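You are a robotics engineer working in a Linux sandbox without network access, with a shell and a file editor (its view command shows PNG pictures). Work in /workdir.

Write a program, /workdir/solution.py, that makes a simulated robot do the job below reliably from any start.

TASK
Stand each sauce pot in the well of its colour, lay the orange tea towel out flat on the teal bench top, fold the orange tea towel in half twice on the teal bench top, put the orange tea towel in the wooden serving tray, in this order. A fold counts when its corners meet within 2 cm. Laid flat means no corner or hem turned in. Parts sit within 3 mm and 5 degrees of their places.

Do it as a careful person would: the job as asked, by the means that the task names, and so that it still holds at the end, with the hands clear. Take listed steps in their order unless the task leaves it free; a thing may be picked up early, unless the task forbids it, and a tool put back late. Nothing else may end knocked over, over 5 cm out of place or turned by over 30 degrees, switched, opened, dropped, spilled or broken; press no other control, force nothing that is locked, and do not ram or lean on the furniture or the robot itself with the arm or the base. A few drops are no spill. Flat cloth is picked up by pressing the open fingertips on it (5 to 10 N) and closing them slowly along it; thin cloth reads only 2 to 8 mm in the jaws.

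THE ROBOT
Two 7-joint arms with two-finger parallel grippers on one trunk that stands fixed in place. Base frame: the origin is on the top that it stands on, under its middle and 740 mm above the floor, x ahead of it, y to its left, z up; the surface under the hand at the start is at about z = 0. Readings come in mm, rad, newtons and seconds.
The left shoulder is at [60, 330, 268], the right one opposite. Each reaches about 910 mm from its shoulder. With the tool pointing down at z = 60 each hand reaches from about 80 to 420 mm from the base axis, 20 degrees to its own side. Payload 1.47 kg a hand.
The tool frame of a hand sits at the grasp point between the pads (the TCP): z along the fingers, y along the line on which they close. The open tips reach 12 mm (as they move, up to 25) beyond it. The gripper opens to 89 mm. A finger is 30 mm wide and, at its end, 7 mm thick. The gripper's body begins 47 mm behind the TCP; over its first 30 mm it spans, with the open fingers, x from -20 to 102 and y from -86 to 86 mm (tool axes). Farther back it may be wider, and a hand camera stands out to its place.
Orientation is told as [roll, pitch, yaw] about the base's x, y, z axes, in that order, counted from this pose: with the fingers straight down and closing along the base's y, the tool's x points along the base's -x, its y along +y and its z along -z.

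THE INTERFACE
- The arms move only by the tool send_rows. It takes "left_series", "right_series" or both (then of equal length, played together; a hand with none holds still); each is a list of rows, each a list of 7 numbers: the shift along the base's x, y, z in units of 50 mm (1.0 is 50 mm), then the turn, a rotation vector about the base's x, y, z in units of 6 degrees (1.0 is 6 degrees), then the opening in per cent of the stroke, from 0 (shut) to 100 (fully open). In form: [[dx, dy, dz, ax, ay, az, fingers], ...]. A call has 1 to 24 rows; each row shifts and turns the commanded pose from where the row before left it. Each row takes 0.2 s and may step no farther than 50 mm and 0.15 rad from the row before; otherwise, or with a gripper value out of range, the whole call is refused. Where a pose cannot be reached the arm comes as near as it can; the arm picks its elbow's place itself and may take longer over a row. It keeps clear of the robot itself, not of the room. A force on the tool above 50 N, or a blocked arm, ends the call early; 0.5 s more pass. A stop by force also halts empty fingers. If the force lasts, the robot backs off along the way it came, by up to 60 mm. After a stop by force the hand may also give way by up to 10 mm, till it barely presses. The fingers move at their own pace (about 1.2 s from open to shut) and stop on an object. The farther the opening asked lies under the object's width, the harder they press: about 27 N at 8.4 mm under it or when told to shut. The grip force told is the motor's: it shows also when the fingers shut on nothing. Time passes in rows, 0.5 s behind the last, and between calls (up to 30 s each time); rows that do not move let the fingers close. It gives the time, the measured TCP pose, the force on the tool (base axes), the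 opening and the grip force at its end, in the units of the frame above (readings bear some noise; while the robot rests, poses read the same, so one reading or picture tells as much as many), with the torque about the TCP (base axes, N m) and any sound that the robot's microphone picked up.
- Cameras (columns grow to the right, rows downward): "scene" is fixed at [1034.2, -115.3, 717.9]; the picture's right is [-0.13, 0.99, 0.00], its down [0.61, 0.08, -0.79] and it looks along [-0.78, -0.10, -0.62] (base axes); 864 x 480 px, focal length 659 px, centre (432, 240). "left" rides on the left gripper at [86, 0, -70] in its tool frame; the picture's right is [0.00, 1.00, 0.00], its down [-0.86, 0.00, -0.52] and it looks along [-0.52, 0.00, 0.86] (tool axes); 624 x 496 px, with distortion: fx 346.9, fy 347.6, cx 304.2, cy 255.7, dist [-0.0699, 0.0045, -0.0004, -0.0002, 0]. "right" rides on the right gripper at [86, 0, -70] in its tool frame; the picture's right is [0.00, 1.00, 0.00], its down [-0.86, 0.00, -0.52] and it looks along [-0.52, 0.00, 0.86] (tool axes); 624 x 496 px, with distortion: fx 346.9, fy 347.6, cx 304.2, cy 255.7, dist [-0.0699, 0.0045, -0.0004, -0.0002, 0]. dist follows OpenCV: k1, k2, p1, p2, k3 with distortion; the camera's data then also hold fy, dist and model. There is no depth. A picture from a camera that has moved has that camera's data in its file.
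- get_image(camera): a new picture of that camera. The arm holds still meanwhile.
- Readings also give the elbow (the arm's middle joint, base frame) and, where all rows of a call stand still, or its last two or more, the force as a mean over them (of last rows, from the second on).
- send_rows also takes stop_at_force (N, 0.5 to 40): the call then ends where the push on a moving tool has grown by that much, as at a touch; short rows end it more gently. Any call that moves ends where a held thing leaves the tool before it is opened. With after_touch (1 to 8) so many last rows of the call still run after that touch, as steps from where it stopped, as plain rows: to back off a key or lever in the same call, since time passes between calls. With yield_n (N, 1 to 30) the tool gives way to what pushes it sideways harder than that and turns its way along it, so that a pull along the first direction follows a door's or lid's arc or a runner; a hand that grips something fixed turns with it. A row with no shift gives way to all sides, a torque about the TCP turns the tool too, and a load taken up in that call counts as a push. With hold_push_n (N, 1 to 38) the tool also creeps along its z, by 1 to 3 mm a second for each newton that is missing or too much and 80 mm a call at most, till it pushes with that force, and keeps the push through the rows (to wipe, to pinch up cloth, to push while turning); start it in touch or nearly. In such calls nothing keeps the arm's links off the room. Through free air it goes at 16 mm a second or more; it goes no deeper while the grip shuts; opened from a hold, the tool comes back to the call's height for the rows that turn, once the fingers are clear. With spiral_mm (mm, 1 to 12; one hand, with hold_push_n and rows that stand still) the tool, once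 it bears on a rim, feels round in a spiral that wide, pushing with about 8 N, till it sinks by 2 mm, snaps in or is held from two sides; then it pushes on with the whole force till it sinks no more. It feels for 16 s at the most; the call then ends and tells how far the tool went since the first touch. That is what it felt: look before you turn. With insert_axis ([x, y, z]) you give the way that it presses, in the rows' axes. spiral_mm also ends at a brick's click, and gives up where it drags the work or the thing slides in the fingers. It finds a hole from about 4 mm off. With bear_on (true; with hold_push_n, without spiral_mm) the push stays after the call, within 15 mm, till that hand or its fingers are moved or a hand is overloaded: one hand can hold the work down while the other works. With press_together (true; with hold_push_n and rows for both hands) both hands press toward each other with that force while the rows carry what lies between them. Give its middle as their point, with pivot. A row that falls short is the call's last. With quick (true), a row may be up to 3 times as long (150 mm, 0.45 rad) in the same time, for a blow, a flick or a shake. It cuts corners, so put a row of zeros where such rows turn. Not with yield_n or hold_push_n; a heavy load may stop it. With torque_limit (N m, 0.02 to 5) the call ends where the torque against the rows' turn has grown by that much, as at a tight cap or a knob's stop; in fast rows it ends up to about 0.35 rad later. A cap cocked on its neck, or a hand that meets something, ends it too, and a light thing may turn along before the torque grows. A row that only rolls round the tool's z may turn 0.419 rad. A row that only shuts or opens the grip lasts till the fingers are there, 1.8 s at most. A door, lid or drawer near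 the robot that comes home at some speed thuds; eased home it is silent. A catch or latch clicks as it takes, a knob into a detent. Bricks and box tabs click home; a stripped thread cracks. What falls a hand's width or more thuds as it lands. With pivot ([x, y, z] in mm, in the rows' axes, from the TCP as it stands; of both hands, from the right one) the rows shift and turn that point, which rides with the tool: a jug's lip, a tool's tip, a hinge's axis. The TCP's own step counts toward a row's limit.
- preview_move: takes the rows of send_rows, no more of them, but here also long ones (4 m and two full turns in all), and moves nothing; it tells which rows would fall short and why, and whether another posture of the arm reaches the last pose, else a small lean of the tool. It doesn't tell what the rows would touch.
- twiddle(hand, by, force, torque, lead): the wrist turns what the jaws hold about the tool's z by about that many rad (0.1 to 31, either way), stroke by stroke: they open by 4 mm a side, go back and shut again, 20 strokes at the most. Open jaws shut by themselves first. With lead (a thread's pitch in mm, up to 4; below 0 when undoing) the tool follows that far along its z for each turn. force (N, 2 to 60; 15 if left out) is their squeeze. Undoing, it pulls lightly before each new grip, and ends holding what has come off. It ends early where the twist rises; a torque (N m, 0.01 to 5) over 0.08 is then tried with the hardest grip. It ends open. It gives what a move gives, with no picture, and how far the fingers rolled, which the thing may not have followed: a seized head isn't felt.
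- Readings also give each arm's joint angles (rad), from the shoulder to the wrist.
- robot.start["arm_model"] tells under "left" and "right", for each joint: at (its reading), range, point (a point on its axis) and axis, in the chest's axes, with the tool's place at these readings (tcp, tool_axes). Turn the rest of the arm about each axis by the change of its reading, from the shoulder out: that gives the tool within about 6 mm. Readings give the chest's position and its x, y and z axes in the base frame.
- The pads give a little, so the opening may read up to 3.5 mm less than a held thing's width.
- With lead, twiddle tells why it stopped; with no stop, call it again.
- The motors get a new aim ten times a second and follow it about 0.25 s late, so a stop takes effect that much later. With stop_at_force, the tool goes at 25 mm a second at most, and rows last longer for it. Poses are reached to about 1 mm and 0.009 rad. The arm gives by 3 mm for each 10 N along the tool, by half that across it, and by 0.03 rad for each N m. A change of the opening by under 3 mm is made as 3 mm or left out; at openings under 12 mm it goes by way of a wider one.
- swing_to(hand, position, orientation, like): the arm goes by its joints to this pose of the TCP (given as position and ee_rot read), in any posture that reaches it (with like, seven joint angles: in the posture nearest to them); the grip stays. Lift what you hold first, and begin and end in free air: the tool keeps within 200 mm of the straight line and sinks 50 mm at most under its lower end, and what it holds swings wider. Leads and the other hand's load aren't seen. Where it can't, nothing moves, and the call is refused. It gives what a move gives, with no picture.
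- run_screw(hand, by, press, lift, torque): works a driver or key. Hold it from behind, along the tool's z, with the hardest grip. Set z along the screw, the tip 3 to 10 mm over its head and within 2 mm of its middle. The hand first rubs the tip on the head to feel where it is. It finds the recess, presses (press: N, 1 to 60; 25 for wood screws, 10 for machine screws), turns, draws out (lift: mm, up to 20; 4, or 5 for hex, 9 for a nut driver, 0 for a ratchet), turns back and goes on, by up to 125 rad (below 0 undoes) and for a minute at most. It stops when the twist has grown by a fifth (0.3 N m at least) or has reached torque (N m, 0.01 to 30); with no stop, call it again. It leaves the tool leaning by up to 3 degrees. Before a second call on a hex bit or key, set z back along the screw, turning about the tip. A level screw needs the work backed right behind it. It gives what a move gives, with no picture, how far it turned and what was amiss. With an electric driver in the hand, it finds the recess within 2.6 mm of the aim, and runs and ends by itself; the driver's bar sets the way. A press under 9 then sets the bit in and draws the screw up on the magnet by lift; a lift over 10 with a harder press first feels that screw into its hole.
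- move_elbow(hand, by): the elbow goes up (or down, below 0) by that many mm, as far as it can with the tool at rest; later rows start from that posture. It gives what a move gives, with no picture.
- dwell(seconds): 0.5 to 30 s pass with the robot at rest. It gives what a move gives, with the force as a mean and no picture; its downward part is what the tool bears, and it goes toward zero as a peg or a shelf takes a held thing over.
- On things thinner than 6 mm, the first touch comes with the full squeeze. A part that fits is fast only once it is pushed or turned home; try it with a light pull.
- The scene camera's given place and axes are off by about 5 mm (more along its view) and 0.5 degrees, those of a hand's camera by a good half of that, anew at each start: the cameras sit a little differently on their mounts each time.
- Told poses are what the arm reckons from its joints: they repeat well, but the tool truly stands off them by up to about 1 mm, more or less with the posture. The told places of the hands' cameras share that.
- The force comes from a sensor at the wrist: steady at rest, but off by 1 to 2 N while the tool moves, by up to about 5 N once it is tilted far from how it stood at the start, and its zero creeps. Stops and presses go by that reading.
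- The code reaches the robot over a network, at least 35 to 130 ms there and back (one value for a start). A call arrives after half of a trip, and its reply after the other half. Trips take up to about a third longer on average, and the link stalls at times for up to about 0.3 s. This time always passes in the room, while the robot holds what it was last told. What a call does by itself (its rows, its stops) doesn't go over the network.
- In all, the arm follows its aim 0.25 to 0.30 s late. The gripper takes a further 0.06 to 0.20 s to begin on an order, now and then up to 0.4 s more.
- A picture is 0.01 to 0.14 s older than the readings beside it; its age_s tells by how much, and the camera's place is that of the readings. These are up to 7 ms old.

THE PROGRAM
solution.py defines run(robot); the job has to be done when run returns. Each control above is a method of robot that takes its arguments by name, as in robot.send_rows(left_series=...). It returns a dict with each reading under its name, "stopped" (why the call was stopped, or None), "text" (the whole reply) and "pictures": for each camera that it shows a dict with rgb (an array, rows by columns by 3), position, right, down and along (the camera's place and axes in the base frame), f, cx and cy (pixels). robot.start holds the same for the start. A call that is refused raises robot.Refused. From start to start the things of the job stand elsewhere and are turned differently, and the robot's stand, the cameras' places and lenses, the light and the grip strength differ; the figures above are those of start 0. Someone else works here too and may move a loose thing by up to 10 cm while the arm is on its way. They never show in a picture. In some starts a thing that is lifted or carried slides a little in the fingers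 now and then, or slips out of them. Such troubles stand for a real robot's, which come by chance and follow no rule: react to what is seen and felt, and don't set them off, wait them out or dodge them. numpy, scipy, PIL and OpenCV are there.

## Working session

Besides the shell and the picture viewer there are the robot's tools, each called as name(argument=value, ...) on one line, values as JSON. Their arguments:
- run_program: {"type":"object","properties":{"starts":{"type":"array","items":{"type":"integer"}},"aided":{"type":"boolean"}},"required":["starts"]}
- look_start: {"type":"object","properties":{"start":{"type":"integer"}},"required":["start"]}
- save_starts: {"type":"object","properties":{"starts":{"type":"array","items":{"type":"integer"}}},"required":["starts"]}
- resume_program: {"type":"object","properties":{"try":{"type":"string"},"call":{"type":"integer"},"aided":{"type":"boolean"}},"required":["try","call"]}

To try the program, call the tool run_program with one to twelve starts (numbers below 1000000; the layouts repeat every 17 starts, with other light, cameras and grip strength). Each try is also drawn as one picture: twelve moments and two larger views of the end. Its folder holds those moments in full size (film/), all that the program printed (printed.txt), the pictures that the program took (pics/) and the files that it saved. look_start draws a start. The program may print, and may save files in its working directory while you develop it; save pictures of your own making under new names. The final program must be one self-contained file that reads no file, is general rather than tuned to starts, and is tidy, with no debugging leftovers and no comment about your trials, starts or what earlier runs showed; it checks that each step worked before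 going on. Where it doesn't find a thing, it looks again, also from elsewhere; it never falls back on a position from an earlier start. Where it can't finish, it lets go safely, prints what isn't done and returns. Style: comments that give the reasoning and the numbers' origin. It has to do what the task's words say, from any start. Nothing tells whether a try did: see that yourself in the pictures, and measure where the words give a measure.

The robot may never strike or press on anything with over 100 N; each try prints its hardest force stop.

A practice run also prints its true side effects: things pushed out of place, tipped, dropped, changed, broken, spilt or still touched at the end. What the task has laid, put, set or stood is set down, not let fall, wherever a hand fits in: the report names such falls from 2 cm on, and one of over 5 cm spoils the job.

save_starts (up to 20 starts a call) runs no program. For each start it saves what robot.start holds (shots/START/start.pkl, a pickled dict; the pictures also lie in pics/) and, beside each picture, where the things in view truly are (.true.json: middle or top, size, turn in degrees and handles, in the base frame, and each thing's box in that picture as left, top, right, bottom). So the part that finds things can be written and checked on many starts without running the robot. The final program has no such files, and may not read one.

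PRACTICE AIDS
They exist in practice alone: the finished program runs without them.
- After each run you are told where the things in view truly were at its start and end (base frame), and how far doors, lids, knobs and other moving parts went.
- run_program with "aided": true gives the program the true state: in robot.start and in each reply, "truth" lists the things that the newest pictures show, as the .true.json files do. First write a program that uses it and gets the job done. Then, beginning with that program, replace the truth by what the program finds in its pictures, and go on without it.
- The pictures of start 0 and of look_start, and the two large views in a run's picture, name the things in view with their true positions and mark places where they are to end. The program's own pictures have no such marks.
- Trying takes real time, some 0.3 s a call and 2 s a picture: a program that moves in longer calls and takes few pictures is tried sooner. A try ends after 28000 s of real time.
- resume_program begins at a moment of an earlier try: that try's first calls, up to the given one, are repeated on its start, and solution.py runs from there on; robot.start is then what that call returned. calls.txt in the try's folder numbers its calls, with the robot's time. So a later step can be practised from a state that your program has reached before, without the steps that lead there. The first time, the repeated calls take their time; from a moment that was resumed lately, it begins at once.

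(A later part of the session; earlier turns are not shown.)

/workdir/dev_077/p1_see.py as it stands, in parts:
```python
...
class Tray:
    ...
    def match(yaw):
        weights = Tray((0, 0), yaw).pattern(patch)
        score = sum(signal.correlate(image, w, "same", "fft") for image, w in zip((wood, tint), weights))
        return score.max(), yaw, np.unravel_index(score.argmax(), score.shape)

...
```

```bash
cd /workdir; cat dev/p2_room.py
```

```text
# ------------------------------------------------- keeping clear of the room

# The fence stands about 205 mm behind the origin. Poses are chosen so that an upright
# elbow stays before the first x; no move is made that takes it past the second.
REAR_PLANNED, REAR_NEVER = -135.0, -180.0


def tip_length(gap):
    """How far the fingertips reach beyond the TCP. The fingers swing on 55 mm links:
    12 mm when open and at most 25, as the interface says."""
    return np.sqrt(55.0 ** 2 - (35.5 - (STROKE - gap) / 2) ** 2) - 30.0


def elbow_rear(x, sideways):
    """The rearmost x of the elbow's housing, which reaches 60 mm round the joint and
    120 mm along its axis; `sideways` is that axis' x."""
    return x - 60.0 - 60.0 * np.abs(sideways)


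def hand_points(gap):
    """Points on the outside of the hand, in its tool frame."""
    tip, half = tip_length(gap), gap / 2
    blocks = [((-15, 0, 15), (half, half + 8), (tip, tip - 20)),       # pads
              ((-15, 15), (half + 20,), (tip - 42,)),                  # finger roots
              ((-20, 20), (half + 42,), (-47, -77)),                   # knuckles
              ((70, 86, 102), (0, 20), (-47, -90)),                    # camera
              ((-38, 38), (0, 55), (-80, -150)),                       # body
              ((-70,), (20,), (-85, -130)),                            # box on its back
              ((-45, 45), (25,), (-200, -260)), ((0,), (50,), (-200, -260))]   # wrist
    points = np.array([p for block in blocks for p in itertools.product(*block)], float)
    return np.r_[points, points * [1, -1, 1]]


class Room(Arms):
    """The arms together with what is known of the bench and the things on it."""

    def __init__(self, robot):
        super().__init__(robot)
        self.bench, self.tray, self.heap = None, None, []
        self.pots = {}                                        # colour: (place, height of its foot)
        self.load = dict.fromkeys(HANDS, np.zeros((0, 3)))    # a held pot, in the tool frame

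    def posts(self, without=()):
        """Upright cylinders to keep off, as rows of x, y, radius, bottom, top."""
        posts = [(0, 0, 52, 0, 60), (20, 0, 40, 55, 112), (-70, 0, 40, 55, 112),
                 (-15, 0, 28, 0, 900)]                        # the mast between the arms
        for x, y, _ in self.shoulder.values():
            posts += [(x, y, 64, 0, 14), (x, y, 48, 0, 200), (x, y, 78, 190, 330)]
        posts += [(*place, POT_RADIUS, 0, foot + POT_HEIGHT)
                  for colour, (place, foot) in self.pots.items() if colour not in without]
        return np.array(posts + ([] if "towel" in without else self.heap), float)

    def room_at(self, points, without=()):
        """The least distance from the points to the posts and the tray."""
        posts, z = self.posts(without), points[:, 2:]
        aside = np.linalg.norm(points[:, None, :2] - posts[:, :2], axis=2) - posts[:, 2]
        room = np.max([aside, z - posts[:, 4], posts[:, 3] - z], axis=0).min()
        for shape, top in ((self.tray.footprint, RIM_Z), (self.tray.box, WALL_Z)) if self.tray else ():
            room = min(room, np.maximum(-depth_in(shape, points), z[:, 0] - top).min())
        return float(room)

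    def clearance(self, pose, gap, without=()):
        return self.room_at(pose.p + hand_points(gap) @ pose.axes.T, without)

    def room_in_tray(self, pose, gap):
        """The hand's clearance, where its fingers may reach into the tray."""
        points = pose.p + hand_points(gap) @ pose.axes.T
        return self.room_at(points[(depth_in(self.tray.box, points) < 10) | (points[:, 2] > WALL_Z + 4)])

    def wrist(self, hand, pose):
        """The wrist joint as seen from the shoulder. It lies 247 mm behind the TCP and
        76 mm to the side, in the upright plane of the arm (arm_model)."""
        along = pose.axes[:, 2]
        flange = pose.p - 247.0 * along - self.shoulder[hand]
        return flange + 76.0 * unit(np.cross(np.cross(UP, flange), along))

    def stretch(self, hand, pose):
        return float(np.linalg.norm(self.wrist(hand, pose)))

    def rear(self, hand, pose):
        """How far back the elbow reaches when it stands over the line from shoulder to
        wrist; the upper arm is 298 mm long and the forearm 351 mm (arm_model)."""
        wrist = self.wrist(hand, pose)
        span, level = np.linalg.norm(wrist), np.linalg.norm(wrist[:2])
        opened = np.arccos(np.clip((298.0 ** 2 + span ** 2 - 351.0 ** 2) / (2 * 298.0 * span), -1, 1))
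        out = 298.0 * np.cos(np.arctan2(wrist[2], level) + opened)
        return elbow_rear(self.shoulder[hand][0] + out * wrist[0] / level, wrist[1] / level)

    def in_reach(self, hand, pose, far=628.0):
        """The arm spans 134 to 648 mm. Folded up, or with its wrist over its own foot, it
        pushes its elbow back toward the fence. The robot keeps a wrist 180 mm from the
        other arm's shoulder."""
        wrist = self.wrist(hand, pose)
        return (160 < np.linalg.norm(wrist) < far and wrist[:2] @ direction(self.bearing(hand, pose.p)) > 60
                and abs(self.twist(hand, pose)) < 155 and self.rear(hand, pose) > REAR_PLANNED
                and dist((pose.p - 200 * pose.axes[:, 2])[:2], self.shoulder[other(hand)][:2]) > 190)

    def route(self, hand, start, goal, z=0.0, near=190.0):
        """Way points on an arc round the hand's own shoulder, at the height z or more:
        a straight line might pass too near the arm's foot."""
        ends = [np.array([dist(p.p[:2], self.shoulder[hand][:2]), self.bearing(hand, p.p),
                          self.twist(hand, p), max(p.p[2], z), *p.lean]) for p in (start, goal)]
        legs = max(1 if near < 200 else 2, int(np.ceil(abs(ends[1][1] - ends[0][1]) / 28.0)))
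        way = []
        for k in range(legs + 1):
            radius, bearing, twist, height, *lean = ends[0] + (ends[1] - ends[0]) * k / legs
            radius = max(radius, near) if 0 < k < legs else radius
            place = self.shoulder[hand][:2] + radius * direction(bearing)
            way.append(Pose(at(place, height), bearing + 180 + twist, lean))
        return way[0 if start.p[2] < z - 3 else 1:] + ([goal] if goal.p[2] < z else [])

    def along(self, hand, start, way):
        """Poses every 30 mm or 15 degrees along the way points."""
        poses = []
        for a, b in zip([start] + way, way):
            a, b = self.unwound(hand, a), self.unwound(hand, b)
            count = int(max(dist(a.p, b.p) / 30, abs(a.yaw - b.yaw) / 15)) + 2
            poses += [a.toward(b, s) for s in np.linspace(0, 1, count)[1:]]
        return poses

    def clear_route(self, hand, start, goal, gap, load, without=()):
        """The lowest route on which the hand, and the tool-frame points of its `load`,
        keep 12 mm off everything, or as much as they have at its ends; else None."""
        points = np.r_[hand_points(gap), load]

        def room(pose):
            return self.room_at(pose.p + points @ pose.axes.T, without)

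        need = min(12.0, room(start) - 1, room(goal) - 1)
        back = min(REAR_PLANNED, self.rear(hand, start), self.rear(hand, goal)) - 12

        def clear(first, way):
            return all(room(p) > need and self.rear(hand, p) > back for p in self.along(hand, first, way))

        def arc(first, last):
            shapes = itertools.product((0.0, 115.0, 150.0, 190.0, 260.0, 330.0), (190.0, 280.0, 380.0))
            ways = (self.route(hand, first, last, z, near) for z, near in shapes)
            return next((way for way in ways if clear(first, way)), None)

        def way_out(pose):
            """Between the mast and an arm's foot no arc may fit; a straight line leads out forward."""
            changes = itertools.product((160, 80), (0, 70, -70), (110, 40), (0, 40, -40), (0.0, 0.5, 1.0))
            exits = (Pose(pose.p + shift, pose.yaw + turn, part * pose.lean) for *shift, turn, part in changes)
            return next((p for p in exits if self.in_reach(hand, p) and clear(pose, [p])), pose) if pose.p[0] < 150 else pose

        way = arc(start, goal)
        if way is None and min(start.p[0], goal.p[0]) < 150:
            first, last = way_out(start), way_out(goal)
            way = arc(first, last)
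            way = way and [first] + way + [goal]
        return way

    def foresee(self, hand, joints, poses):
        """For the arm following the poses from these joints: how far back its elbow
        reaches at each, and a cost that is under 1.5 where the elbow stays upright, off
        the fence and every joint off its stop."""
        chain = self.chain[hand]
        track = chain.follow(joints, poses)
        points, axes = (np.array(part) for part in zip(*(chain.state(q)[:2] for q in track)))
        rear = elbow_rear(points[:, 3, 0], axes[:, 3, 0])
        elbow, wrist = (points[:, k, :2] - points[0, 0, :2] for k in (3, 5))
        aside = (elbow * left_of(wrist)).sum(axis=1) / np.linalg.norm(wrist, axis=1)
        spare = np.minimum(track - chain.range[:, 0], chain.range[:, 1] - track).min(axis=1)
        cost = ((np.maximum(REAR_PLANNED - rear, 0) / 15) ** 2 + (aside / 100) ** 2
                + (track[:, 2] / 1.2) ** 2 + (np.maximum(0.15 - spare, 0) / 0.06) ** 2)
        return rear, float(cost.max())

    def prepare(self, hand, way):
        """Where the hand is in free air, swivels the elbow to the posture from which the
        arm follows the way best. Returns the cost that is left."""
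        here = self.pose(hand)
        poses = self.along(hand, here, way)
        body = here.p + np.r_[hand_points(self.gap[hand]), self.load[hand]] @ here.axes.T
        room = min(self.room_at(body), body[:, 2].min(), 50.0)
        for _ in range(3):
            cost = self.foresee(hand, self.joints(hand), poses)[1]
            if cost < 1.5 or room < 20:
                break
            options = [(self.foresee(hand, q, poses)[1], q) for q in self.chain[hand].swivels(self.joints(hand), room / 2)]
            least, like = min(options, key=lambda o: o[0], default=(cost, None))
            if least > cost - 0.6 or not self.swing(hand, here, like):
                break
            LOG("   swivel", hand, cost, least, self.off(hand, here))
            cost = least
        return cost

    def move(self, paths, step=48.0, **options):
        for hand, path in paths.items():
            poses = self.along(hand, self.pose(hand), [path] if isinstance(path, Pose) else list(path))
            rear = self.foresee(hand, self.joints(hand), poses)[0]
            if rear.min() < min(REAR_NEVER, rear[0] - 3):
                LOG("   FENCE", hand, rear[0], rear.min(), poses[0].p, poses[-1].p)
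                return "the elbow would meet the fence"
        return super().move(paths, step, **options)

    def travel(self, hand, goal, step=48.0, without=()):
        """Takes the hand to the goal if there is a way; tells whether it got there. A way
        that no one posture serves is taken leg by leg."""
        if self.off(hand, goal) < 2:
            return True
        way = self.clear_route(hand, self.pose(hand), goal, self.gap[hand], self.load[hand], without)
        if way is None:
            return False
        legs = [way] if self.prepare(hand, way) < 2.5 else [[pose] for pose in way]
        for leg in legs:
            if len(legs) > 1:
                self.prepare(hand, leg)
            if not self.reaches({hand: leg}) or self.move({hand: leg}, step):
                return False
        return self.off(hand, goal) < 8

    def rest_pose(self, hand):
        """High up on the hand's own side, out of the other hand's way and view."""
        bearing = 48.0 * np.sign(self.shoulder[hand][1])
        return Pose(at(self.shoulder[hand][:2] + 400 * direction(bearing), 380), bearing + 180)

    def rise(self, hand):
        """Takes the hand up and nearer to upright, as far as the arm can; tells whether it moved."""
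        here, gap = self.pose(hand), self.gap[hand]
        outward = at(direction(self.bearing(hand, here.p)), 0)
        need = min(self.clearance(here, gap, ("towel",)) - 1, 10.0)
        for up, out, part in itertools.product((120, 50), (0, -50, 50), (1.0, 0.5, 0.0)):
            pose = Pose(here.p + up * UP + out * outward, here.yaw, part * here.lean)
            if (all(self.clearance(p, gap, ("towel",)) > need for p in self.along(hand, here, [pose]))
                    and self.stretch(hand, pose) < 640 and self.reaches({hand: pose}) and not self.move({hand: pose})):
                return True
        return False

    def park(self, hand):
        """Where there is no route the hand rises first. It swings by the joints only from
        high up, since a swing may sink by 50 mm and stray by 200."""
        goal = self.rest_pose(hand)
        for _ in range(5):
            if (self.off(hand, goal) < 15 or self.travel(hand, goal)
                    or self.pose(hand).p[2] > 220 and self.swing(hand, goal) or not self.rise(hand)):
                return

    def viewpoint(self, hand, target, distance, twist, lean=0.0):
        """A pose whose camera has the target at that distance, 18 degrees off the
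        fingers' direction: in the upper part of the picture, clear of the fingers."""
        pose = Pose(np.zeros(3), self.bearing(hand, target) + 180 + twist, (lean, 0))
        sight = np.array([86.0, 0, -70]) + distance * np.array([-0.31, 0, 0.95])
        return pose.to(target - pose.axes @ sight)

    def look_at(self, hand, target, distance, twists=(0, 50, -50, 100, -100), leans=(0, 20, -20, -40)):
        """A picture of the target from the first viewpoint that the hand can take."""
        self.park(other(hand))
        self.gap[hand] = STROKE
        for lean, twist in itertools.product(leans, twists):
            pose = self.viewpoint(hand, target, distance, twist, lean)
            if (self.in_reach(hand, pose) and self.clearance(pose, self.gap[hand]) > 10
                    and self.travel(hand, pose)):
                return self.look(hand)
        return None

    def nearer_hand(self, place):
        return min(HANDS, key=lambda h: dist(place[:2], self.shoulder[h][:2]))


def other(hand):
    return HANDS[1 - HANDS.index(hand)]
```

```bash
cd /workdir; cat dev/p3_pots.py
```

```text
# --------------------------------------------------------------- the survey

SURE = 0.8   # pots score 0.85 or more, other patches 0.72 or less


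class Survey(Room):
    """Finds the bench and the things on it, and how the hands' cameras are mounted."""

    def __init__(self, robot):
        super().__init__(robot)
        self.well_colours = None
        self.doubted = set()   # the colours of pots that may have toppled

    @property
    def wells(self):
        return dict(zip(self.well_colours, self.tray.wells))

    def stands(self, colour):
        return colour in self.pots and dist(self.pots[colour][0], self.wells[colour]) < 5

    def set_tray(self, tray):
        """The pots that stand in their wells go where the tray goes."""
        standing = [c for c in COLOURS if self.well_colours and self.stands(c)]
        self.tray = tray
        self.pots.update({c: (self.wells[c], FLOOR_Z) for c in standing})

    def overviews(self, back=False):
        """Pictures of the whole bench from 500 mm up, each hand sweeping its half;
        with `back`, from other places, which show what lies behind the arms' feet."""
        stations = ([(400, 50, 175, 14), (400, 330, 180, 14), (410, 400, 180, -12), (330, 570, 195, 14)] if not back else
                    [(260, 70, 150, 0), (470, 200, 180, -10), (140, 640, 235, 0)])
        views = []
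        self.gap = dict.fromkeys(HANDS, STROKE)
        for pair in zip(stations, stations[::-1]):
            goals = {h: Pose((x, side * y, 430), side * yaw, (lean, 0))
                     for h, side, (x, y, yaw, lean) in zip(HANDS, (1, -1), pair)}
            ways = {h: self.route(h, self.pose(h), goals[h]) for h in HANDS}
            for hand in HANDS:
                self.prepare(hand, ways[hand])
            self.move(ways)
            views += [self.look(h) for h in HANDS]
        return views

    def survey(self):
        """Looks for everything afresh; where something is missing, from other places too."""
        if self.bench is None:
            # The arms may start with the wrist near its stop, so they first swing to a
            # plain posture, the one farther out first so that the other finds room.
            for hand in sorted(HANDS, key=lambda h: -self.pose(h).p[1] * self.shoulder[h][1]):
                self.swing(hand, Pose((400, self.shoulder[hand][1], 430), 180, (14, 0)))
        else:
            for hand in sorted(HANDS, key=lambda h: self.pose(h).p[1] * self.shoulder[h][1]):
                self.park(hand)
        views, tray = [], None
        for back in (False, True):
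            views += self.overviews(back)
            bench = find_bench(views) if self.bench is None else self.bench
            tray = None if bench is None else find_tray(views, bench)
            if tray is None:
                continue
            # This search is good to 8 mm; a closer measure within that still holds.
            if self.tray is None or np.abs(tray.footprint - self.tray.footprint).max() > 12:
                self.set_tray(tray)
            self.bench = bench
            self.heap = find_heap(views, bench, self.tray)
            self.note_pots(views)
            if self.heap and len(self.pots) == len(COLOURS):
                break
        LOG("survey", self.now["time"], self.bench, tray and (tray.middle, tray.yaw), self.heap, list(self.pots.items()))
        if tray is None:
            raise GiveUp("the tray was not found")

    def bench_places(self, step):
        places = Grid(self.bench.min(axis=0), self.bench.max(axis=0), step).xy.reshape(-1, 2)
        return places[depth_in(self.bench, places) > 0]

    def note_pots(self, views):
        places = self.bench_places(4.0)
        in_tray = depth_in(self.tray.footprint, places) > 0
        for colour in COLOURS:
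            if self.well_colours and self.stands(colour):
                continue
            self.pots.pop(colour, None)
            for region, foot in ((places[~in_tray], 0.0), (places[in_tray], FLOOR_Z)):
                found = [f for f in (find_pot(v, colour, region, foot) for v in views) if f[0] > SURE]
                if found and colour not in self.pots:
                    best = max(found, key=lambda f: f[0])[1]
                    self.pots[colour] = np.median([p for _, p in found if dist(p, best) < 20], axis=0), foot
            if self.well_colours and colour not in self.pots:
                grid = Grid(self.bench.min(axis=0), self.bench.max(axis=0), 4.0)
                patch = ndimage.uniform_filter(grid.share(views, colour, POT_RADIUS) * self.only_pot(colour, grid.xy), 7)
                if patch.max() > 0.25:
                    self.note_pot(colour, grid.place(np.unravel_index(patch.argmax(), patch.shape)))
                    self.doubted.add(colour)

    def note_pot(self, colour, place):
        self.pots[colour] = place, FLOOR_Z * (depth_in(self.tray.footprint, place) > 0)

    def only_pot(self, colour, places):
        """Where this colour can only be its pot's: off its well, the other pots' labels and
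        the robot's white feet."""
        posts = self.posts((colour, "towel"))
        posts = np.r_[posts[posts[:, 3] == 0, :3], [(*self.wells[colour], RIM_RADIUS + 2)]]
        aside = np.linalg.norm(places[..., None, :] - posts[:, :2], axis=-1) - posts[:, 2]
        return (aside.min(axis=-1) > 4) & (depth_in(self.bench, places) > 0)

    def shape_in(self, view, colour):
        return view and pot_shape(view, colour, *self.pots[colour], lambda places: self.only_pot(colour, places))

    def inspect(self, colour):
        """Looks straight down on a pot till two looks agree, since it may still be rolling.
        Returns the direction of its lid if it lies, else None."""
        for hand in sorted(HANDS, key=lambda h: abs(dist(self.pots[colour][0], self.shoulder[h][:2]) - 330)):
            for _ in range(4):
                old = self.pots[colour][0]
                shape = self.shape_in(self.look_at(hand, at(old, POT_RADIUS), 220, leans=(-18, 0, -40, 20)), colour)
                LOG("inspect", colour, hand, old, shape, TRUE(self, colour), self.now["time"])
                if not shape:
                    break
                self.note_pot(colour, shape[0])
                if dist(shape[0], old) < 3:
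                    return shape[1]
        return None

    def sightings(self, hand, target, find):
        """What `find` makes of up to three close pictures, the hand turned three ways."""
        sides = [(-80, -55, -110), (0, 25, -25), (80, 55, 110)]
        if self.twist(hand, self.pose(hand)) > 0:
            sides.reverse()
        views = (self.look_at(hand, target, 235, twists) for twists in sides)
        found = [(view, find(view)) for view in views if view is not None]
        return [(view, places) for view, places in found if places is not None]

    def calibrate_on_wells(self, hand):
        """Finds this hand's camera mount, and with it the wells to half a millimetre."""
        def rims(view):
            places, scores = find_rims(view, self.tray)
            return places if scores.min() > 0.05 else None

        seen = self.sightings(hand, at(self.tray.wells.mean(axis=0), RIM_Z), rims)
        if len(seen) < 2:
            return False
        mount, x, misfit = fit_mount(seen, RIM_Z, lambda x: Tray(x[:2], x[2]).wells,
                                     np.r_[self.tray.middle, self.tray.yaw])
        LOG("mount wells", hand, len(seen), mount, misfit)
        if misfit > 1.5:
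            return False
        self.mount[hand], self.tray = mount, Tray(x[:2], x[2])
        votes = sum(rim_votes(*sighting) for sighting in seen)
        self.well_colours = [COLOURS[k] for k in optimize.linear_sum_assignment(-votes)[1]]
        return True

    def calibrate_on_pot(self, hand, colour):
        old, foot = self.pots[colour]

        def lid(view):
            score, place = find_pot(view, colour, square(old, 20), foot)
            return place[None] if score > SURE else None

        seen = self.sightings(hand, at(old, foot + POT_HEIGHT), lid)
        if len(seen) < 2:
            return False
        mount, place, misfit = fit_mount(seen, foot + POT_HEIGHT, lambda x: x[None], old)
        LOG("mount pot", hand, len(seen), mount, misfit)
        if misfit > 1.5:
            return False
        self.mount[hand], self.pots[colour] = mount, (place, foot)
        return True

    def calibrate(self):
        """The wells are the best marks; a hand that is too far from them uses a pot."""
        first = self.nearer_hand(self.tray.wells.mean(axis=0))
        for _ in range(3):
            if self.calibrate_on_wells(first):
                break
            self.survey()
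        else:
            raise GiveUp("the wells were not found")
        hand = other(first)
        foot = self.shoulder[hand][:2]
        if dist(self.tray.wells.mean(axis=0), foot) > 620 or not self.calibrate_on_wells(hand):
            handy = sorted(self.pots, key=lambda c: abs(dist(self.pots[c][0], foot) - 380))
            any(self.calibrate_on_pot(hand, colour) for colour in handy[:2])


# ------------------------------------------------------------------ the pots

POT_GAP, RELEASE_GAP = 56.0, 45.0   # 10 mm a side to take a pot, 5 mm to let it go
GRASP_Z = 46.0                      # the pads' middle over the pot's foot: above the tray's wall
SLIDE = 24.0                        # how far a pot can slide down before it leaves the pads


def pot_pose(place, foot, yaw, lean):
    """The hand round a pot; the pads' middle lies 10 mm beyond the TCP. The hand leans
    only about the line on which it closes, so the pads stay upright."""
    pose = Pose(np.zeros(3), yaw, (lean, 0))
    return pose.to(at(place, foot + GRASP_Z) - 10 * pose.axes[:, 2])


def lying_pose(place, foot, lid, turn, lean):
    """The hand round a lying pot, turned so far from its lid's direction: across it at the
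    same spot as on a standing one, or over its ends. With the pads' middle 23 mm up,
    the tips' corners stay 3 mm off the bench."""
    pose = Pose(np.zeros(3), lid + turn, (lean, 0))
    along = 0.0 if turn % 180 else GRASP_Z - POT_HEIGHT / 2
    return pose.to(at(place + along * direction(lid), foot + 23) - 10 * pose.axes[:, 2])


def pot_points(lean, slid=0.0):
    """The foot of a held pot that has slid down so far, in the tool frame."""
    pose = pot_pose(np.zeros(2), slid, 0.0, lean)
    return (at(POT_RADIUS * direction(np.arange(0.0, 360.0, 45.0)), 0.0) - pose.p) @ pose.axes


class PotJob(Survey):
    """Stands the pots in their wells."""

    def __init__(self, robot):
        super().__init__(robot)
        self.failed = []    # (colour, hand, lean) with which a move went wrong
        self.blocked = []   # (hand, pose) that the robot said it could not reach
        self.relayed = set()

    def strain(self, hand, colour, pose, gap):
        """The cost of having the hand round the pot in this pose; infinite if it cannot be."""
        above = self.approach(pose)
        if not (self.in_reach(hand, pose) and self.in_reach(hand, above)):
            return np.inf
        room = min(self.clearance(p, gap, (colour, "towel")) for p in (pose, pose.toward(above, 0.5), above))
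        apart = dist(pose.p[:2], self.shoulder[other(hand)][:2])
        # The robot lets a hand near the other arm's foot or across the mast, and a wrist behind
        # its own foot, only in some postures.
        cramped = (max(0.0, 200 - apart) + max(0.0, 130 - pose.p[0]) * (pose.p[1] * self.shoulder[hand][1] < 0)
                   + max(0.0, 247 * pose.axes[0, 2] - pose.p[0]) / 2) / 12
        tried = sum(h == hand and dist(p.p, pose.p) < 30 and abs(wrap(p.yaw - pose.yaw)) < 25 and dist(p.lean, pose.lean) < 5
                    for h, p in self.blocked)
        cost = abs(self.twist(hand, pose)) / 60 + 25 / np.clip(room, 3, 25) + cramped + 15 * tried
        return cost if room > 3 and apart > 140 else np.inf

    def holds(self, hand, colour, place, foot, lean, gap):
        """The best ways, with their costs, to have the hand round the pot standing at this place."""
        poses = [pot_pose(place, foot, self.bearing(hand, place) + 180 + twist, lean) for twist in range(-150, 151, 10)]
        options = sorted(((self.strain(hand, colour, pose, gap), pose) for pose in poses), key=lambda o: o[0])
        return [option for option in options[:8:3] if option[0] < np.inf]

    @staticmethod
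    def approach(pose):
        return pose.moved(-75 * pose.axes[:, 2])

    def plan(self, colour, place, foot, most=np.inf):
        """Finds a hand and its poses to take the pot from where it stands to the place, at a
        cost of no more than `most`."""
        plans = []
        for hand, lean in itertools.product(HANDS, (0, 15, -15, 30, -30, 42, -42)):
            takes = self.holds(hand, colour, *self.pots[colour], lean, POT_GAP)
            sets = self.holds(hand, colour, place, foot, lean, RELEASE_GAP) if takes else []
            cost = abs(lean) / 8 + 10 * self.failed.count((colour, hand, lean))
            plans += [(cost + a + b + max(self.stretch(hand, p) for p in (take, put)) / 300, hand, take, put)
                      for a, take in takes for b, put in sets]
        for cost, hand, take, put in sorted(plans, key=lambda p: p[0])[:40]:
            if (cost <= most and self.clear_route(hand, self.pose(hand), self.approach(take), POT_GAP, self.load[hand])
                    and self.clear_route(hand, take.moved(25 * UP), put.moved(30 * UP), 35,
                                         pot_points(take.lean[0]), (colour,))):
                return hand, take, put
        return None

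    def free_spots(self, colour, hand):
        """Some spots for a pot, on its way to its well, where this hand has room all round."""
        start, well = self.pots[colour][0], self.wells[colour]
        spots = [p for p in self.bench_places(30.0)
                 if 270 < dist(p, self.shoulder[hand][:2]) < 540 and dist(p, start) > 60 and p[0] > 170
                 and depth_in(self.bench, p) > 70 and self.room_at(at(p, 10)[None], (colour,)) > 55]
        return sorted(spots, key=lambda p: dist(p, start) + 0.5 * dist(p, well))[:80:8]

    def relay_plan(self, colour):
        """Where no one grip serves both ends well, the pot first goes to a free spot from which
        the hand nearer the well can take it with any lean."""
        for spot in self.free_spots(colour, self.nearer_hand(self.wells[colour])):
            plan = self.plan(colour, spot, 0.0)
            if plan:
                return plan
        return None

    def raising_plan(self, colour, lid):
        """A lying pot is taken with the fingers leaning toward its foot, and a quarter turn
        about the line on which they close stands it up. The camera allows 42 degrees of
        lean its way and the box on the hand's back 65. Where there is no room for such a
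        grip, the pot is first laid on a free spot, its lid toward the shoulder."""
        raising = [(0, -50, 40), (180, 25, -65), (180, 34, -56)]
        shifting = [(turn, lean, None) for lean in (0, -15, 15, -30, 30) for turn in (0, 180, 90, 270)]
        hands = sorted(HANDS, key=lambda h: dist(self.pots[colour][0], self.shoulder[h][:2]))
        place, foot = self.pots[colour]
        # In the tray, it may also lie on the wells' rims.
        for z, (turn, lean, raised), hand in itertools.product([foot] + [RIM_Z] * int(foot > 0), raising + shifting, hands):
            take, gap = lying_pose(place, z, lid, turn, lean), 80.0 if turn % 180 else POT_GAP
            if (colour, hand, lean) in self.failed or self.strain(hand, colour, take, gap) > 12:
                continue
            for spot in self.free_spots(colour, hand):
                if raised:
                    puts = self.holds(hand, colour, spot, 0.0, raised, RELEASE_GAP)
                else:
                    poses = [lying_pose(spot, 0.0, self.bearing(hand, spot) + 180 + k, turn, lean) for k in (0, 45, -45)]
                    puts = [(self.strain(hand, colour, pose, gap), pose) for pose in poses]
                for cost, put in puts:
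                    if cost < 4 and self.clearance(put, gap) > 10:
                        return hand, take, put, gap
        raise GiveUp("no way was found to stand the %s pot up" % colour)

    def has_pot(self, hand):
        """Gripped across or by its ends; the pads give a little."""
        return self.gap[hand] == 0 and min(abs(self.opening(hand) + 1 - w) for w in (2 * POT_RADIUS, POT_HEIGHT)) < 4.5

    def fail(self, colour, hand, pose):
        self.failed.append((colour, hand, pose.lean[0]))
        self.doubted.add(colour)

    def hover(self, colour, hand, take, gap):
        """Takes the open hand to just before the pot. Returns a picture from there, since
        the pot may have been moved meanwhile, or None."""
        self.park(other(hand))
        self.gap[hand] = gap
        if self.travel(hand, self.approach(take)):
            return self.look(hand)
        self.fail(colour, hand, take)
        self.park(hand)
        return None

    def grasp(self, colour, hand, take, **options):
        """Grips the pot from there and lifts it a little; tells whether the hand has it."""
        gap, way = self.gap[hand], [take.moved(-45 * take.axes[:, 2]), take]
        known = self.pots.pop(colour)
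        self.prepare(hand, way + [take.moved(75 * UP)])
        if not self.reaches({hand: way}):
            self.pots[colour] = known
            self.blocked.append((hand, take))
            return False
        if not self.move({hand: way}, 25.0, **options):
            self.settle(hand, take)
            self.grip({hand: 0.0})
            if self.has_pot(hand):
                self.move({hand: take.moved((25 + SLIDE) * UP)}, 25.0)
                return True
        self.fail(colour, hand, take)
        self.let_go(hand, gap)
        return False

    def take_pot(self, colour, hand, take):
        """Returns the pose in which the standing pot was gripped, or None."""
        view = self.hover(colour, hand, take, POT_GAP)
        if view is None:
            return None
        old, foot = self.pots[colour]
        # Before an arm's white foot, only the sides of the white pot stand out.
        for span, enough in ((130, SURE), (8, 0.25)):
            score, place = find_pot(view, colour, square(old, span), foot)
            LOG("take", colour, hand, score, place, old, TRUE(self, colour))
            if score > enough:
                break
        else:
            self.fail(colour, hand, take)
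            del self.pots[colour]
            return None
        self.pots[colour] = place, foot
        take = pot_pose(place, foot, take.yaw, take.lean[0])
        if dist(place, old) > 15:
            self.doubted.add(colour)
        elif self.grasp(colour, hand, take):
            self.load[hand] = pot_points(take.lean[0], SLIDE)
            return take
        return None

    def raise_pot(self, colour, lid):
        hand, take, put, gap = self.raising_plan(colour, lid)
        LOG("raise", colour, hand, take.p, take.yaw, take.lean[0], put.p, put.yaw, put.lean[0], gap, self.now["time"])
        view = self.hover(colour, hand, take, gap)
        shape = self.shape_in(view, colour)
        if view is None or shape and dist(shape[0], self.pots[colour][0]) > 8:
            return
        if self.grasp(colour, hand, take, stop_at_force=15.0):
            self.move({hand: take.moved(70 * UP)}, 25.0)
            self.load[hand] = pot_points(put.lean[0]) if put.lean[0] != take.lean[0] else self.load[hand]
            if self.set_down(colour, hand, put, gap):
                self.failed.clear()
            else:
                self.give_back(colour, hand, take, gap)

    def let_go(self, hand, gap=RELEASE_GAP):
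        self.grip({hand: gap})
        self.load[hand] = np.zeros((0, 3))
        back = self.approach(self.pose(hand))
        if self.move({hand: back}, 30.0) or self.off(hand, back) > 15:
            self.rise(hand)

    def carry(self, hand, goal):
        return self.travel(hand, goal, 35.0) and self.has_pot(hand)

    def lower(self, hand, goal):
        """Lowers the held pot till it bears; tells how far above the goal the hand is then.
        Brushing a well's wall stays under 10 N."""
        self.move({hand: goal.moved(-1.5 * UP)}, 5.0, stop_at_force=10.0)
        LOG("lowered", self.pose(hand).p - goal.p, self.force(hand), bool(self.now["stopped"]))
        return self.pose(hand).p[2] - goal.p[2]

    def set_down(self, colour, hand, put, gap=RELEASE_GAP):
        """Sets the held pot on the bench or on the tray's floor and lets it go; tells
        whether it got there."""
        if not self.carry(hand, put.moved((10 + SLIDE) * UP)):
            return False
        self.lower(hand, put)
        self.note_pot(colour, (put.p + 10 * put.axes[:, 2])[:2])
        self.let_go(hand, gap)
        return True

    def give_back(self, colour, hand, origin, gap=RELEASE_GAP):
        """After a carry that failed: the way was blocked, the tray has moved or the pot has
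        slipped out. If the hand still has it, it goes back to where it was taken."""
        self.fail(colour, hand, origin)
        if not (self.has_pot(hand) and self.set_down(colour, hand, origin, gap)):
            self.put_aside(hand)
        self.survey()

    def put_aside(self, hand):
        """Empties the hand: a pot is lowered onto the nearest free spot till it bears."""
        here = self.pose(hand)
        if self.has_pot(hand):
            spots = [p for p in self.bench_places(30.0) if depth_in(self.bench, p) > 50 and self.room_at(at(p, 10)[None]) > 55]
            goals = [pot_pose(p, 10 + SLIDE, here.yaw, here.lean[0]) for p in sorted(spots, key=lambda p: dist(p, here.p[:2]))]
            any(self.carry(hand, goal) for goal in [g for g in goals if self.in_reach(hand, g)][:24:3])
            self.lower(hand, self.pose(hand).to(at(self.pose(hand).p, 30)))
        self.let_go(hand, min(STROKE, max(RELEASE_GAP, self.opening(hand) + 12)))

    def sight_well(self, colour, hand, put):
        """Holds the pot so that the camera sees the well just past it, 12 degrees off the
        fingers' direction. Returns the well's place and how far the pot has slid, or None."""
        well = self.wells[colour]
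        hovers = []
        for turn, depth, aside in itertools.product((0, 45, -45, 90, -90), (215.0, 240.0, 270.0), (0.21, 0.1)):
            hover = Pose(put.p, put.yaw + turn, put.lean)
            hover = hover.to(at(well, RIM_Z) - hover.axes @ (86 - aside * depth, 0, depth - 70))
            if hover.p[2] > 138 + SLIDE and self.in_reach(hand, hover):
                hovers.append(hover)
        for hover in hovers[:10:3]:
            if self.carry(hand, hover):
                break
            if not self.has_pot(hand):
                return None
        else:
            LOG("no hover")
            return (well, 0.0) if self.carry(hand, put.moved((70 + SLIDE) * UP)) else None
        view, pose = self.look(hand), self.pose(hand)
        rim, score = climb(lambda p: rim_score(view, p), well, 9.0)
        pads = pose.p + 10 * pose.axes[:, 2]
        drop = pot_drop(view, pads[:2], pads[2] - GRASP_Z)
        LOG("rim", colour, rim - well, score, rim_votes(view, rim[None])[0], "drop", drop, pads - (0, 0, 16), TRUE(self, colour))
        if score < 0.05 or COLOURS[rim_votes(view, rim[None]).argmax()] != colour:
            return None
        self.set_tray(Tray(self.tray.middle + rim - well, self.tray.yaw))
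        return rim, drop

    def insert(self, colour, hand, put):
        """Takes the held pot into its well; tells whether it stands there."""
        for _ in range(3):
            sighted = self.sight_well(colour, hand, put)
            if sighted is None:
                return False
            well, drop = sighted
            goal = pot_pose(well, FLOOR_Z, put.yaw, put.lean[0])
            over = goal.moved((24 + drop) * UP)
            way = [goal.moved((70 + SLIDE) * UP), over]
            self.prepare(hand, way + [goal, self.approach(goal)])
            if not self.reaches({hand: way + [goal]}) or self.move({hand: way}, 25.0):
                return False
            self.settle(hand, over)
            # The well is 18 mm deep, so a pot that bears within 8 mm of the floor is in it.
            # One that has slid down in the fingers bears sooner: there the wall is felt for.
            seated = self.lower(hand, goal) <= 8
            if not seated and self.has_pot(hand):
                self.send({hand: [[0.0] * 7] * 4}, hold_push_n=8.0, spiral_mm=5.0, insert_axis=[0, 0, -1])
                high = self.pose(hand).p[2] - goal.p[2]
                seated = high <= 8 or high - drop <= 8 and "two sides" in self.now["text"]
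                LOG("spiral", high, self.now["text"][:200])
            if seated and self.has_pot(hand):
                self.let_go(hand)
                self.pots[colour] = well, FLOOR_Z
                return True
            self.move({hand: self.pose(hand).to(at(self.pose(hand).p, goal.p[2] + 70 + SLIDE))}, 25.0)
        return False

    def move_pot(self, colour):
        """One step toward the well: upright, to a spot from where it can be reached, or into it."""
        lid = self.inspect(colour) if colour in self.doubted else None
        if lid is not None:
            self.raise_pot(colour, lid)
            return
        # An easy move costs 3 to 8. One that strains the arm is tried only after a relay.
        plan = self.plan(colour, self.wells[colour], FLOOR_Z, np.inf if colour in self.relayed else 10.0)
        relay = None if plan else self.relay_plan(colour)
        plan = None if relay else plan or self.plan(colour, self.wells[colour], FLOOR_Z)
        if not (plan or relay):
            raise GiveUp("no way was found to reach the %s pot" % colour)
        hand, take, put = plan or relay
        LOG("plan" if plan else "relay", colour, hand, take.p, take.yaw, take.lean[0], put.p, put.yaw, self.now["time"])
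        origin = self.take_pot(colour, hand, take)
        if origin and not (self.insert if plan else self.set_down)(colour, hand, put):
            self.give_back(colour, hand, origin)
        elif origin:
            self.relayed.add(colour)

    def check_pots(self):
        """Whether the four lids show in a row at the wells' pitch, which also tells where the
        tray is now. If they do not, even after a survey, the strays are forgotten."""
        for again in (False, True):
            if again:
                self.survey()
            row_middle = self.tray.wells.mean(axis=0)
            view = self.look_at(self.nearer_hand(row_middle), at(row_middle, FLOOR_Z + POT_HEIGHT), 260 + 40 * again)
            found = {c: find_pot(view, c, square(well, 22), FLOOR_Z) for c, well in self.wells.items() if view}
            LOG("check", [(score, place is not None and place - self.wells[c]) for c, (score, place) in found.items()])
            places = {c: place for c, (score, place) in found.items() if score > 0.5}
            if len(places) == len(COLOURS):
                tray = tray_from_rims(np.array(list(places.values())))
                if max(map(dist, tray.wells, places.values())) < 4:
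                    self.set_tray(tray)
                    return True
        for colour, well in self.wells.items():
            if colour not in places or dist(places[colour], well) > 10:
                del self.pots[colour]
        return False

    def stand_pots(self):
        for _ in range(30):   # eight moves at the most if all goes well
            if all(map(self.stands, COLOURS)) and self.check_pots():
                return
            if len(self.pots) < len(COLOURS):
                self.survey()
            todo = [c for c in self.pots if not self.stands(c)]
            if todo:
                # A pot that may have toppled is in the others' way. A well near an arm's foot
                # needs a leaning hand, so it is filled while its neighbours are empty.
                self.move_pot(min(todo, key=lambda c: (c not in self.doubted, min(dist(self.wells[c], s[:2]) for s in self.shoulder.values()))))
            elif len(self.pots) < len(COLOURS):
                break
        raise GiveUp("not in their wells: " + ", ".join(c for c in COLOURS if not self.stands(c)))
```

```bash
cd /workdir; sed -n 28,75p runs/077_start93/log.txt | cut -c1-220; sed -n 112,126p runs/077_start93/calls.txt | cut -c1-400; cat runs/077_start93/printed.txt | tail -20 | cut -c1-400; grep -c FENCE runs/07[3-7]*/log.txt | grep -v ":0"; grep  "STOP" runs/07[3-7]*/log.txt | cut -c1-200
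```

```text
shape red 0.0732 0.429 [162,-585,67] 0.219 0.221
inspect red right [163,-584] ([162,-584] None) {[163,-585,30] 0} 145
relay red right [160,-584,56] 162 -15 [173,-183,56] 102 145
take red right 1 [163,-584] [162,-584] {[163,-585,30] 0}
   STOP 120 stopped (right hand): the arm was blocked (forearm on something outside); the commanded pose is now the measur
   swivel right 29.2 0.0215 0.704
   swivel right 2.43 0.21 0.821
   swivel right 1.81 0.0308 0.67
   swivel right 32.5 0.354 0.536
lowered [0.02,0.06,0.14] [-2.5,0.3,5.8] False
shape red 0.0644 0.435 [172,-185,35] 0.213 0.215
inspect red right [174,-186] ([173,-185] None) {[174,-186,30] 0} 185
plan red left [176,-185,56] 162 15 [233,421,62] 208 185
   swivel right 3.68 2.74 0.518
   swivel right 2.84 2.18 0.442
take red left 1 [173,-185] [173,-185] {[174,-186,30] 0}
no hover
   swivel left 7.36 1.19 0.63
lowered [0.93,-0.08,-0.26] [0.6,0.3,-0.3] False
relay white left [300,-301,56] 111 0 [294,-156,56] 116 220
take white left 1 [299,-299] [300,-301] {[301,-301,30] 0}
lowered [-0.4,-0.6,-0.2] [0.3,1.1,3.3] False
plan white left [295,-158,56] 116 15 [279,406,62] 189 240
take white left 1 [294,-157] [294,-156] {[295,-159,30] 0}
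rim white [0.75,0.19] 0.0963 [0.0,1.0,0.0,0.0] drop 0 [271,404,149] {[273,405,150] 0}
lowered [-0.5,-0.4,9.6] [0.6,0.6,-0.9] True
spiral -0.659 time: 276.1
left_position: [281.2, 410.8, 61.0]
left_ee_rot: [0.0, -0.267, -2.983]
left_contact_force: [-4.4, 1.4, 9.2]
left_mean force: [0.3, -0.32, 7.22]
left_torque: [-0.03, 0.3, 0.03]
left_opening
plan green left [112,-31,56] 128 0 [323,391,62] 193 279
   swivel left 2.74 0.319 0.729
take green left 1 [109,-30] [112,-31] {[110,-31,30] 0}
rim green [2.81,2.44] 0.0966 [0.0,0.0,1.0,0.0] drop 1.5 [338,328,142] {[337,329,143] 1}
lowered [-0.13,0.27,-0.2] [-0.5,0.2,3.3] False
relay yellow right [159,-270,55] 211 30 [177,-182,55] 232 306
   swivel right 2.18 0.251 0.513
take yellow right 1 [155,-272] [155,-272] {[155,-272,30] 0}
   swivel right 6.7 0.36 0.526
lowered [0.7,0.38,0.84] [-1.1,-1.7,6.5] False
plan yellow left [173,-183,56] 102 -15 [369,380,62] 149 328
take yellow left 1 [174,-186] [174,-186] {[175,-187,30] 0}
rim yellow [0.09,2.62] 0.1 [0.0,0.0,0.0,1.0] drop -4 [352,452,153] {[353,451,153] 0}
lowered [0.24,-0.35,-0.16] [0.4,-0.2,0.3] True
check ((0.99 [-0.33,1.38]) (0.951 [-2.42,0.96]) (0.932 [-0.46,0.0]) (0.939 [-1.46,-0.82]))
112 148.6 s send_rows
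113 148.7 s get_image
114 148.9 s preview_move
115 150.3 s send_rows
116 151.2 s send_rows
117 152.0 s send_rows
118 153.4 s send_rows
119 154.6 s send_rows
120 159.2 s swing_to
121 160.9 s swing_to
122 161.0 s preview_move
123 162.2 s send_rows
124 162.3 s preview_move
125 164.1 s send_rows
126 165.8 s swing_to
runs/074_start73/log.txt:1
runs/077_start93/log.txt:4
runs/073_start51/log.txt:   STOP 72 stopped in row 4 (right hand): the held thing left the tool; the commanded pose is now the measured one
runs/073_start51/log.txt:   STOP 128 stopped (right hand): the force on the tool passed its limit at 50 N (the readings are from after the stop); t
runs/073_start51/log.txt:   STOP 147 stopped in row 5 (left hand): the held thing left the tool; the commanded pose is now the measured one
runs/073_start51/log.txt:   STOP 300 stopped in row 1 (right hand): the held thing left the tool; the commanded pose is now the measured one
runs/073_start55/log.txt:   STOP 115 stopped in row 4 (right hand): it sank and bears again, or is held from two sides; the commanded pose is now t
runs/073_start55/log.txt:   STOP 243 stopped in row 8 (right hand): the held thing left the tool; the commanded pose is now the measured one
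runs/073_start56/log.txt:   STOP 329 stopped in row 3 (left hand): the held thing left the tool; the commanded pose is now the measured one
runs/073_start58/log.txt:   STOP 546 stopped in row 3 (right hand): the held thing left the tool; the commanded pose is now the measured one
runs/073_start62/log.txt:   STOP 369 stopped in row 5 (left hand): the arm was blocked (arm near the other arm); the commanded pose is now the meas
runs/073_start62/log.txt:   STOP 517 stopped in row 3 (right hand): the held thing left the tool; the commanded pose is now the measured one
runs/073_start62/log.txt:   STOP 649 stopped in row 6 (left hand): the arm was blocked (arm near the other arm); the commanded pose is now the meas
runs/073_start65/log.txt:   STOP 101 stopped in row 4 (right hand): it sank and bears again, or is held from two sides; the commanded pose is now t
runs/073_start65/log.txt:   STOP 157 stopped in row 4 (right hand): it sank and bears again, or is held from two sides; the commanded pose is now t
runs/073_start67/log.txt:   STOP 139 stopped in row 8 (right hand): the held thing left the tool; the commanded pose is now the measured one
runs/073_start67/log.txt:   STOP 253 stopped in row 10 (right hand): the held thing left the tool; the commanded pose is now the measured one
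runs/073_start67/log.txt:   STOP 496 stopped in row 3 (right hand): the held thing left the tool; the commanded pose is now the measured one
runs/073_start67/log.txt:   STOP 800 stopped in row 1 (right hand): the force on the tool passed its limit at 50 N (the readings are from after the
runs/074_start69/log.txt:   STOP 135 stopped in row 4 (left hand): it sank and bears again, or is held from two sides; the commanded pose is now th
runs/074_start73/log.txt:   STOP 109 stopped in row 4 (left hand): it sank and bears again, or is held from two sides; the commanded pose is now th
runs/074_start74/log.txt:   STOP 80 stopped (right hand): the arm was blocked (forearm on something outside); the commanded pose is now the measur
runs/074_start74/log.txt:   STOP 127 stopped in row 4 (left hand): it sank and bears again, or is held from two sides; the commanded pose is now th
runs/074_start74/log.txt:   STOP 137 stopped in row 4 (left hand): it sank and bears again, or is held from two sides; the commanded pose is now th
runs/074_start74/log.txt:   STOP 387 stopped in row 1 (left hand): the held thing left the tool; the commanded pose is now the measured one
runs/074_start77/log.txt:   STOP 371 stopped in row 1 (right hand): the held thing left the tool; the commanded pose is now the measured one
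runs/074_start77/log.txt:   STOP 593 stopped in row 3 (left hand): the held thing left the tool; the commanded pose is now the measured one
runs/074_start81/log.txt:   STOP 640 stopped in row 5 (right hand): the held thing left the tool; the commanded pose is now the measured one
runs/074_start83/log.txt:   STOP 144 stopped in row 4 (left hand): it sank and bears again, or is held from two sides; the commanded pose is now th
runs/074_start83/log.txt:   STOP 163 stopped in row 9 (right hand): the held thing left the tool; the commanded pose is now the measured one
runs/075_start35/log.txt:   STOP 34 stopped in row 3 (right hand): the held thing left the tool; the commanded pose is now the measured one
runs/077_start84/log.txt:   STOP 739 stopped in row 3 (right hand): the held thing left the tool; the commanded pose is now the measured one
runs/077_start87/log.txt:   STOP 478 stopped in row 1 (right hand): the held thing left the tool; the commanded pose is now the measured one
runs/077_start93/log.txt:   STOP 120 stopped (right hand): the arm was blocked (forearm on something outside); the commanded pose is now the measur
runs/077_start96/log.txt:   STOP 521 stopped in row 3 (right hand): the held thing left the tool; the commanded pose is now the measured one
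runs/077_start96/log.txt:   STOP 590 stopped in row 9 (left hand): the held thing left the tool; the commanded pose is now the measured one
runs/077_start97/log.txt:   STOP 313 stopped in row 1 (left hand): the held thing left the tool; the commanded pose is now the measured one
runs/077_start97/log.txt:   STOP 398 stopped in row 3 (left hand): the held thing left the tool; the commanded pose is now the measured one
runs/077_start97/log.txt:   STOP 624 stopped in row 3 (left hand): the held thing left the tool; the commanded pose is now the measured one
```

```bash
cd /workdir; grep -B8 -A6 "STOP 80" runs/074_start74/log.txt | cut -c1-200; sed -n 70,90p runs/074_start74/calls.txt; sed -n 1,6p runs/077_start93/calls.txt; ls runs/077_start93/film; python3 - <<'E'
import glob,re
ds=[]
for f in sorted(glob.glob('/workdir/runs/07[3-7]*/calls.txt')):
    L=[l.split() for l in open(f) if re.match(r'\d+ ',l)]
    for a,b in zip(L,L[1:]):
        if b[3]=='swing_to' and int(b[0])>3: ds.append((round(float(b[1])-float(a[1]),1),f.split('/')[-2],b[0]))
ds.sort(reverse=True); print(len(ds), ds[:25]); import numpy as np; print(np.percentile([d[0] for d in ds],[10,50,90,97]))
E
```

```text
   swivel left 1.52 0.144 0.55
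survey 92.1 [[-136,-644],[-88,-648],[536,-640],[548,-628],[548,640],[536,652],[-132,660],[-152,640],[-152,-612],[-148,-632]] ([301,180] 244) ((455 -330 96.3 0 40) (455 -330 53.5 0 90)) ((red ([52,-113
   swivel right 43.9 1.3 0.721
shape yellow 0.0707 0.431 [148,-477,29] 0.328 0.325
inspect yellow right [144,-478] ([145,-480] None) {[145,-480,30] 0} 106
plan yellow right [145,-483,56] 270 -15 [165,65,62] 255 106
   swivel right 3.81 0.0624 0.5
take yellow right 1 [146,-478] [145,-480] {[145,-480,30] 0}
   STOP 80 stopped (right hand): the arm was blocked (forearm on something outside); the commanded pose is now the measur
   swivel right 31.5 0.0885 0.69
   swivel right 1.52 0.064 0.849
   swivel right 38.8 0.206 0.676
rim yellow [-0.84,0.19] 0.1 [0.0,0.0,0.0,1.0] drop -2 [147,-5,138] {[147,-6,138] 0}
lowered [0.76,0.41,0.14] [0.0,0.5,0.9] True
plan green left [238,-235,56] 108 0 [208,46,62] 118 145
70 109.2 s swing_to
71 109.3 s preview_move
72 111.3 s send_rows
73 111.4 s get_image
74 111.5 s preview_move
75 113.0 s send_rows
76 113.8 s send_rows
77 114.6 s send_rows
78 116.0 s send_rows
79 117.1 s send_rows
80 120.0 s swing_to
81 121.5 s swing_to
82 121.6 s preview_move
83 123.2 s send_rows
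84 123.2 s preview_move
85 125.3 s send_rows
86 125.4 s preview_move
87 127.2 s send_rows
88 128.9 s swing_to
89 129.0 s preview_move
90 130.8 s send_rows
1 3.6 s swing_to
2 7.0 s swing_to
3 9.3 s send_rows
4 9.4 s get_image
5 9.5 s get_image
6 12.5 s send_rows
00_0s.png
01_40s.png
02_80s.png
03_129s.png
04_180s.png
05_253s.png
06_361s.png
07_502s.png
08_660s.png
09_825s.png
10_965s.png
11_1046s.png
425 [(5.2, '073_start51', '192'), (5.1, '077_start91', '108'), (4.6, '077_start93', '120'), (3.8, '077_start90', '35'), (3.7, '077_start91', '153'), (3.7, '073_start65', '64'), (3.5, '074_start73', '38'), (3.5, '073_start64', '27'), (3.4, '074_start81', '27'), (3.2, '077_start96', '17'), (3.2, '077_start87', '120'), (3.2, '073_start56', '35'), (3.1, '074_start70', '145'), (3.1, '073_start63', '62'), (3.1, '073_start57', '27'), (3.1, '073_start51', '61'), (3.1, '073_start51', '128'), (3.0, '077_start98', '27'), (3.0, '077_start93', '293'), (3.0, '077_start91', '27'), (3.0, '077_start85', '97'), (3.0, '077_start85', '27'), (3.0, '073_start67', '587'), (3.0, '073_start62', '17'), (3.0, '073_start51', '27')]
[1.4 2.  2.8 3.1]
```

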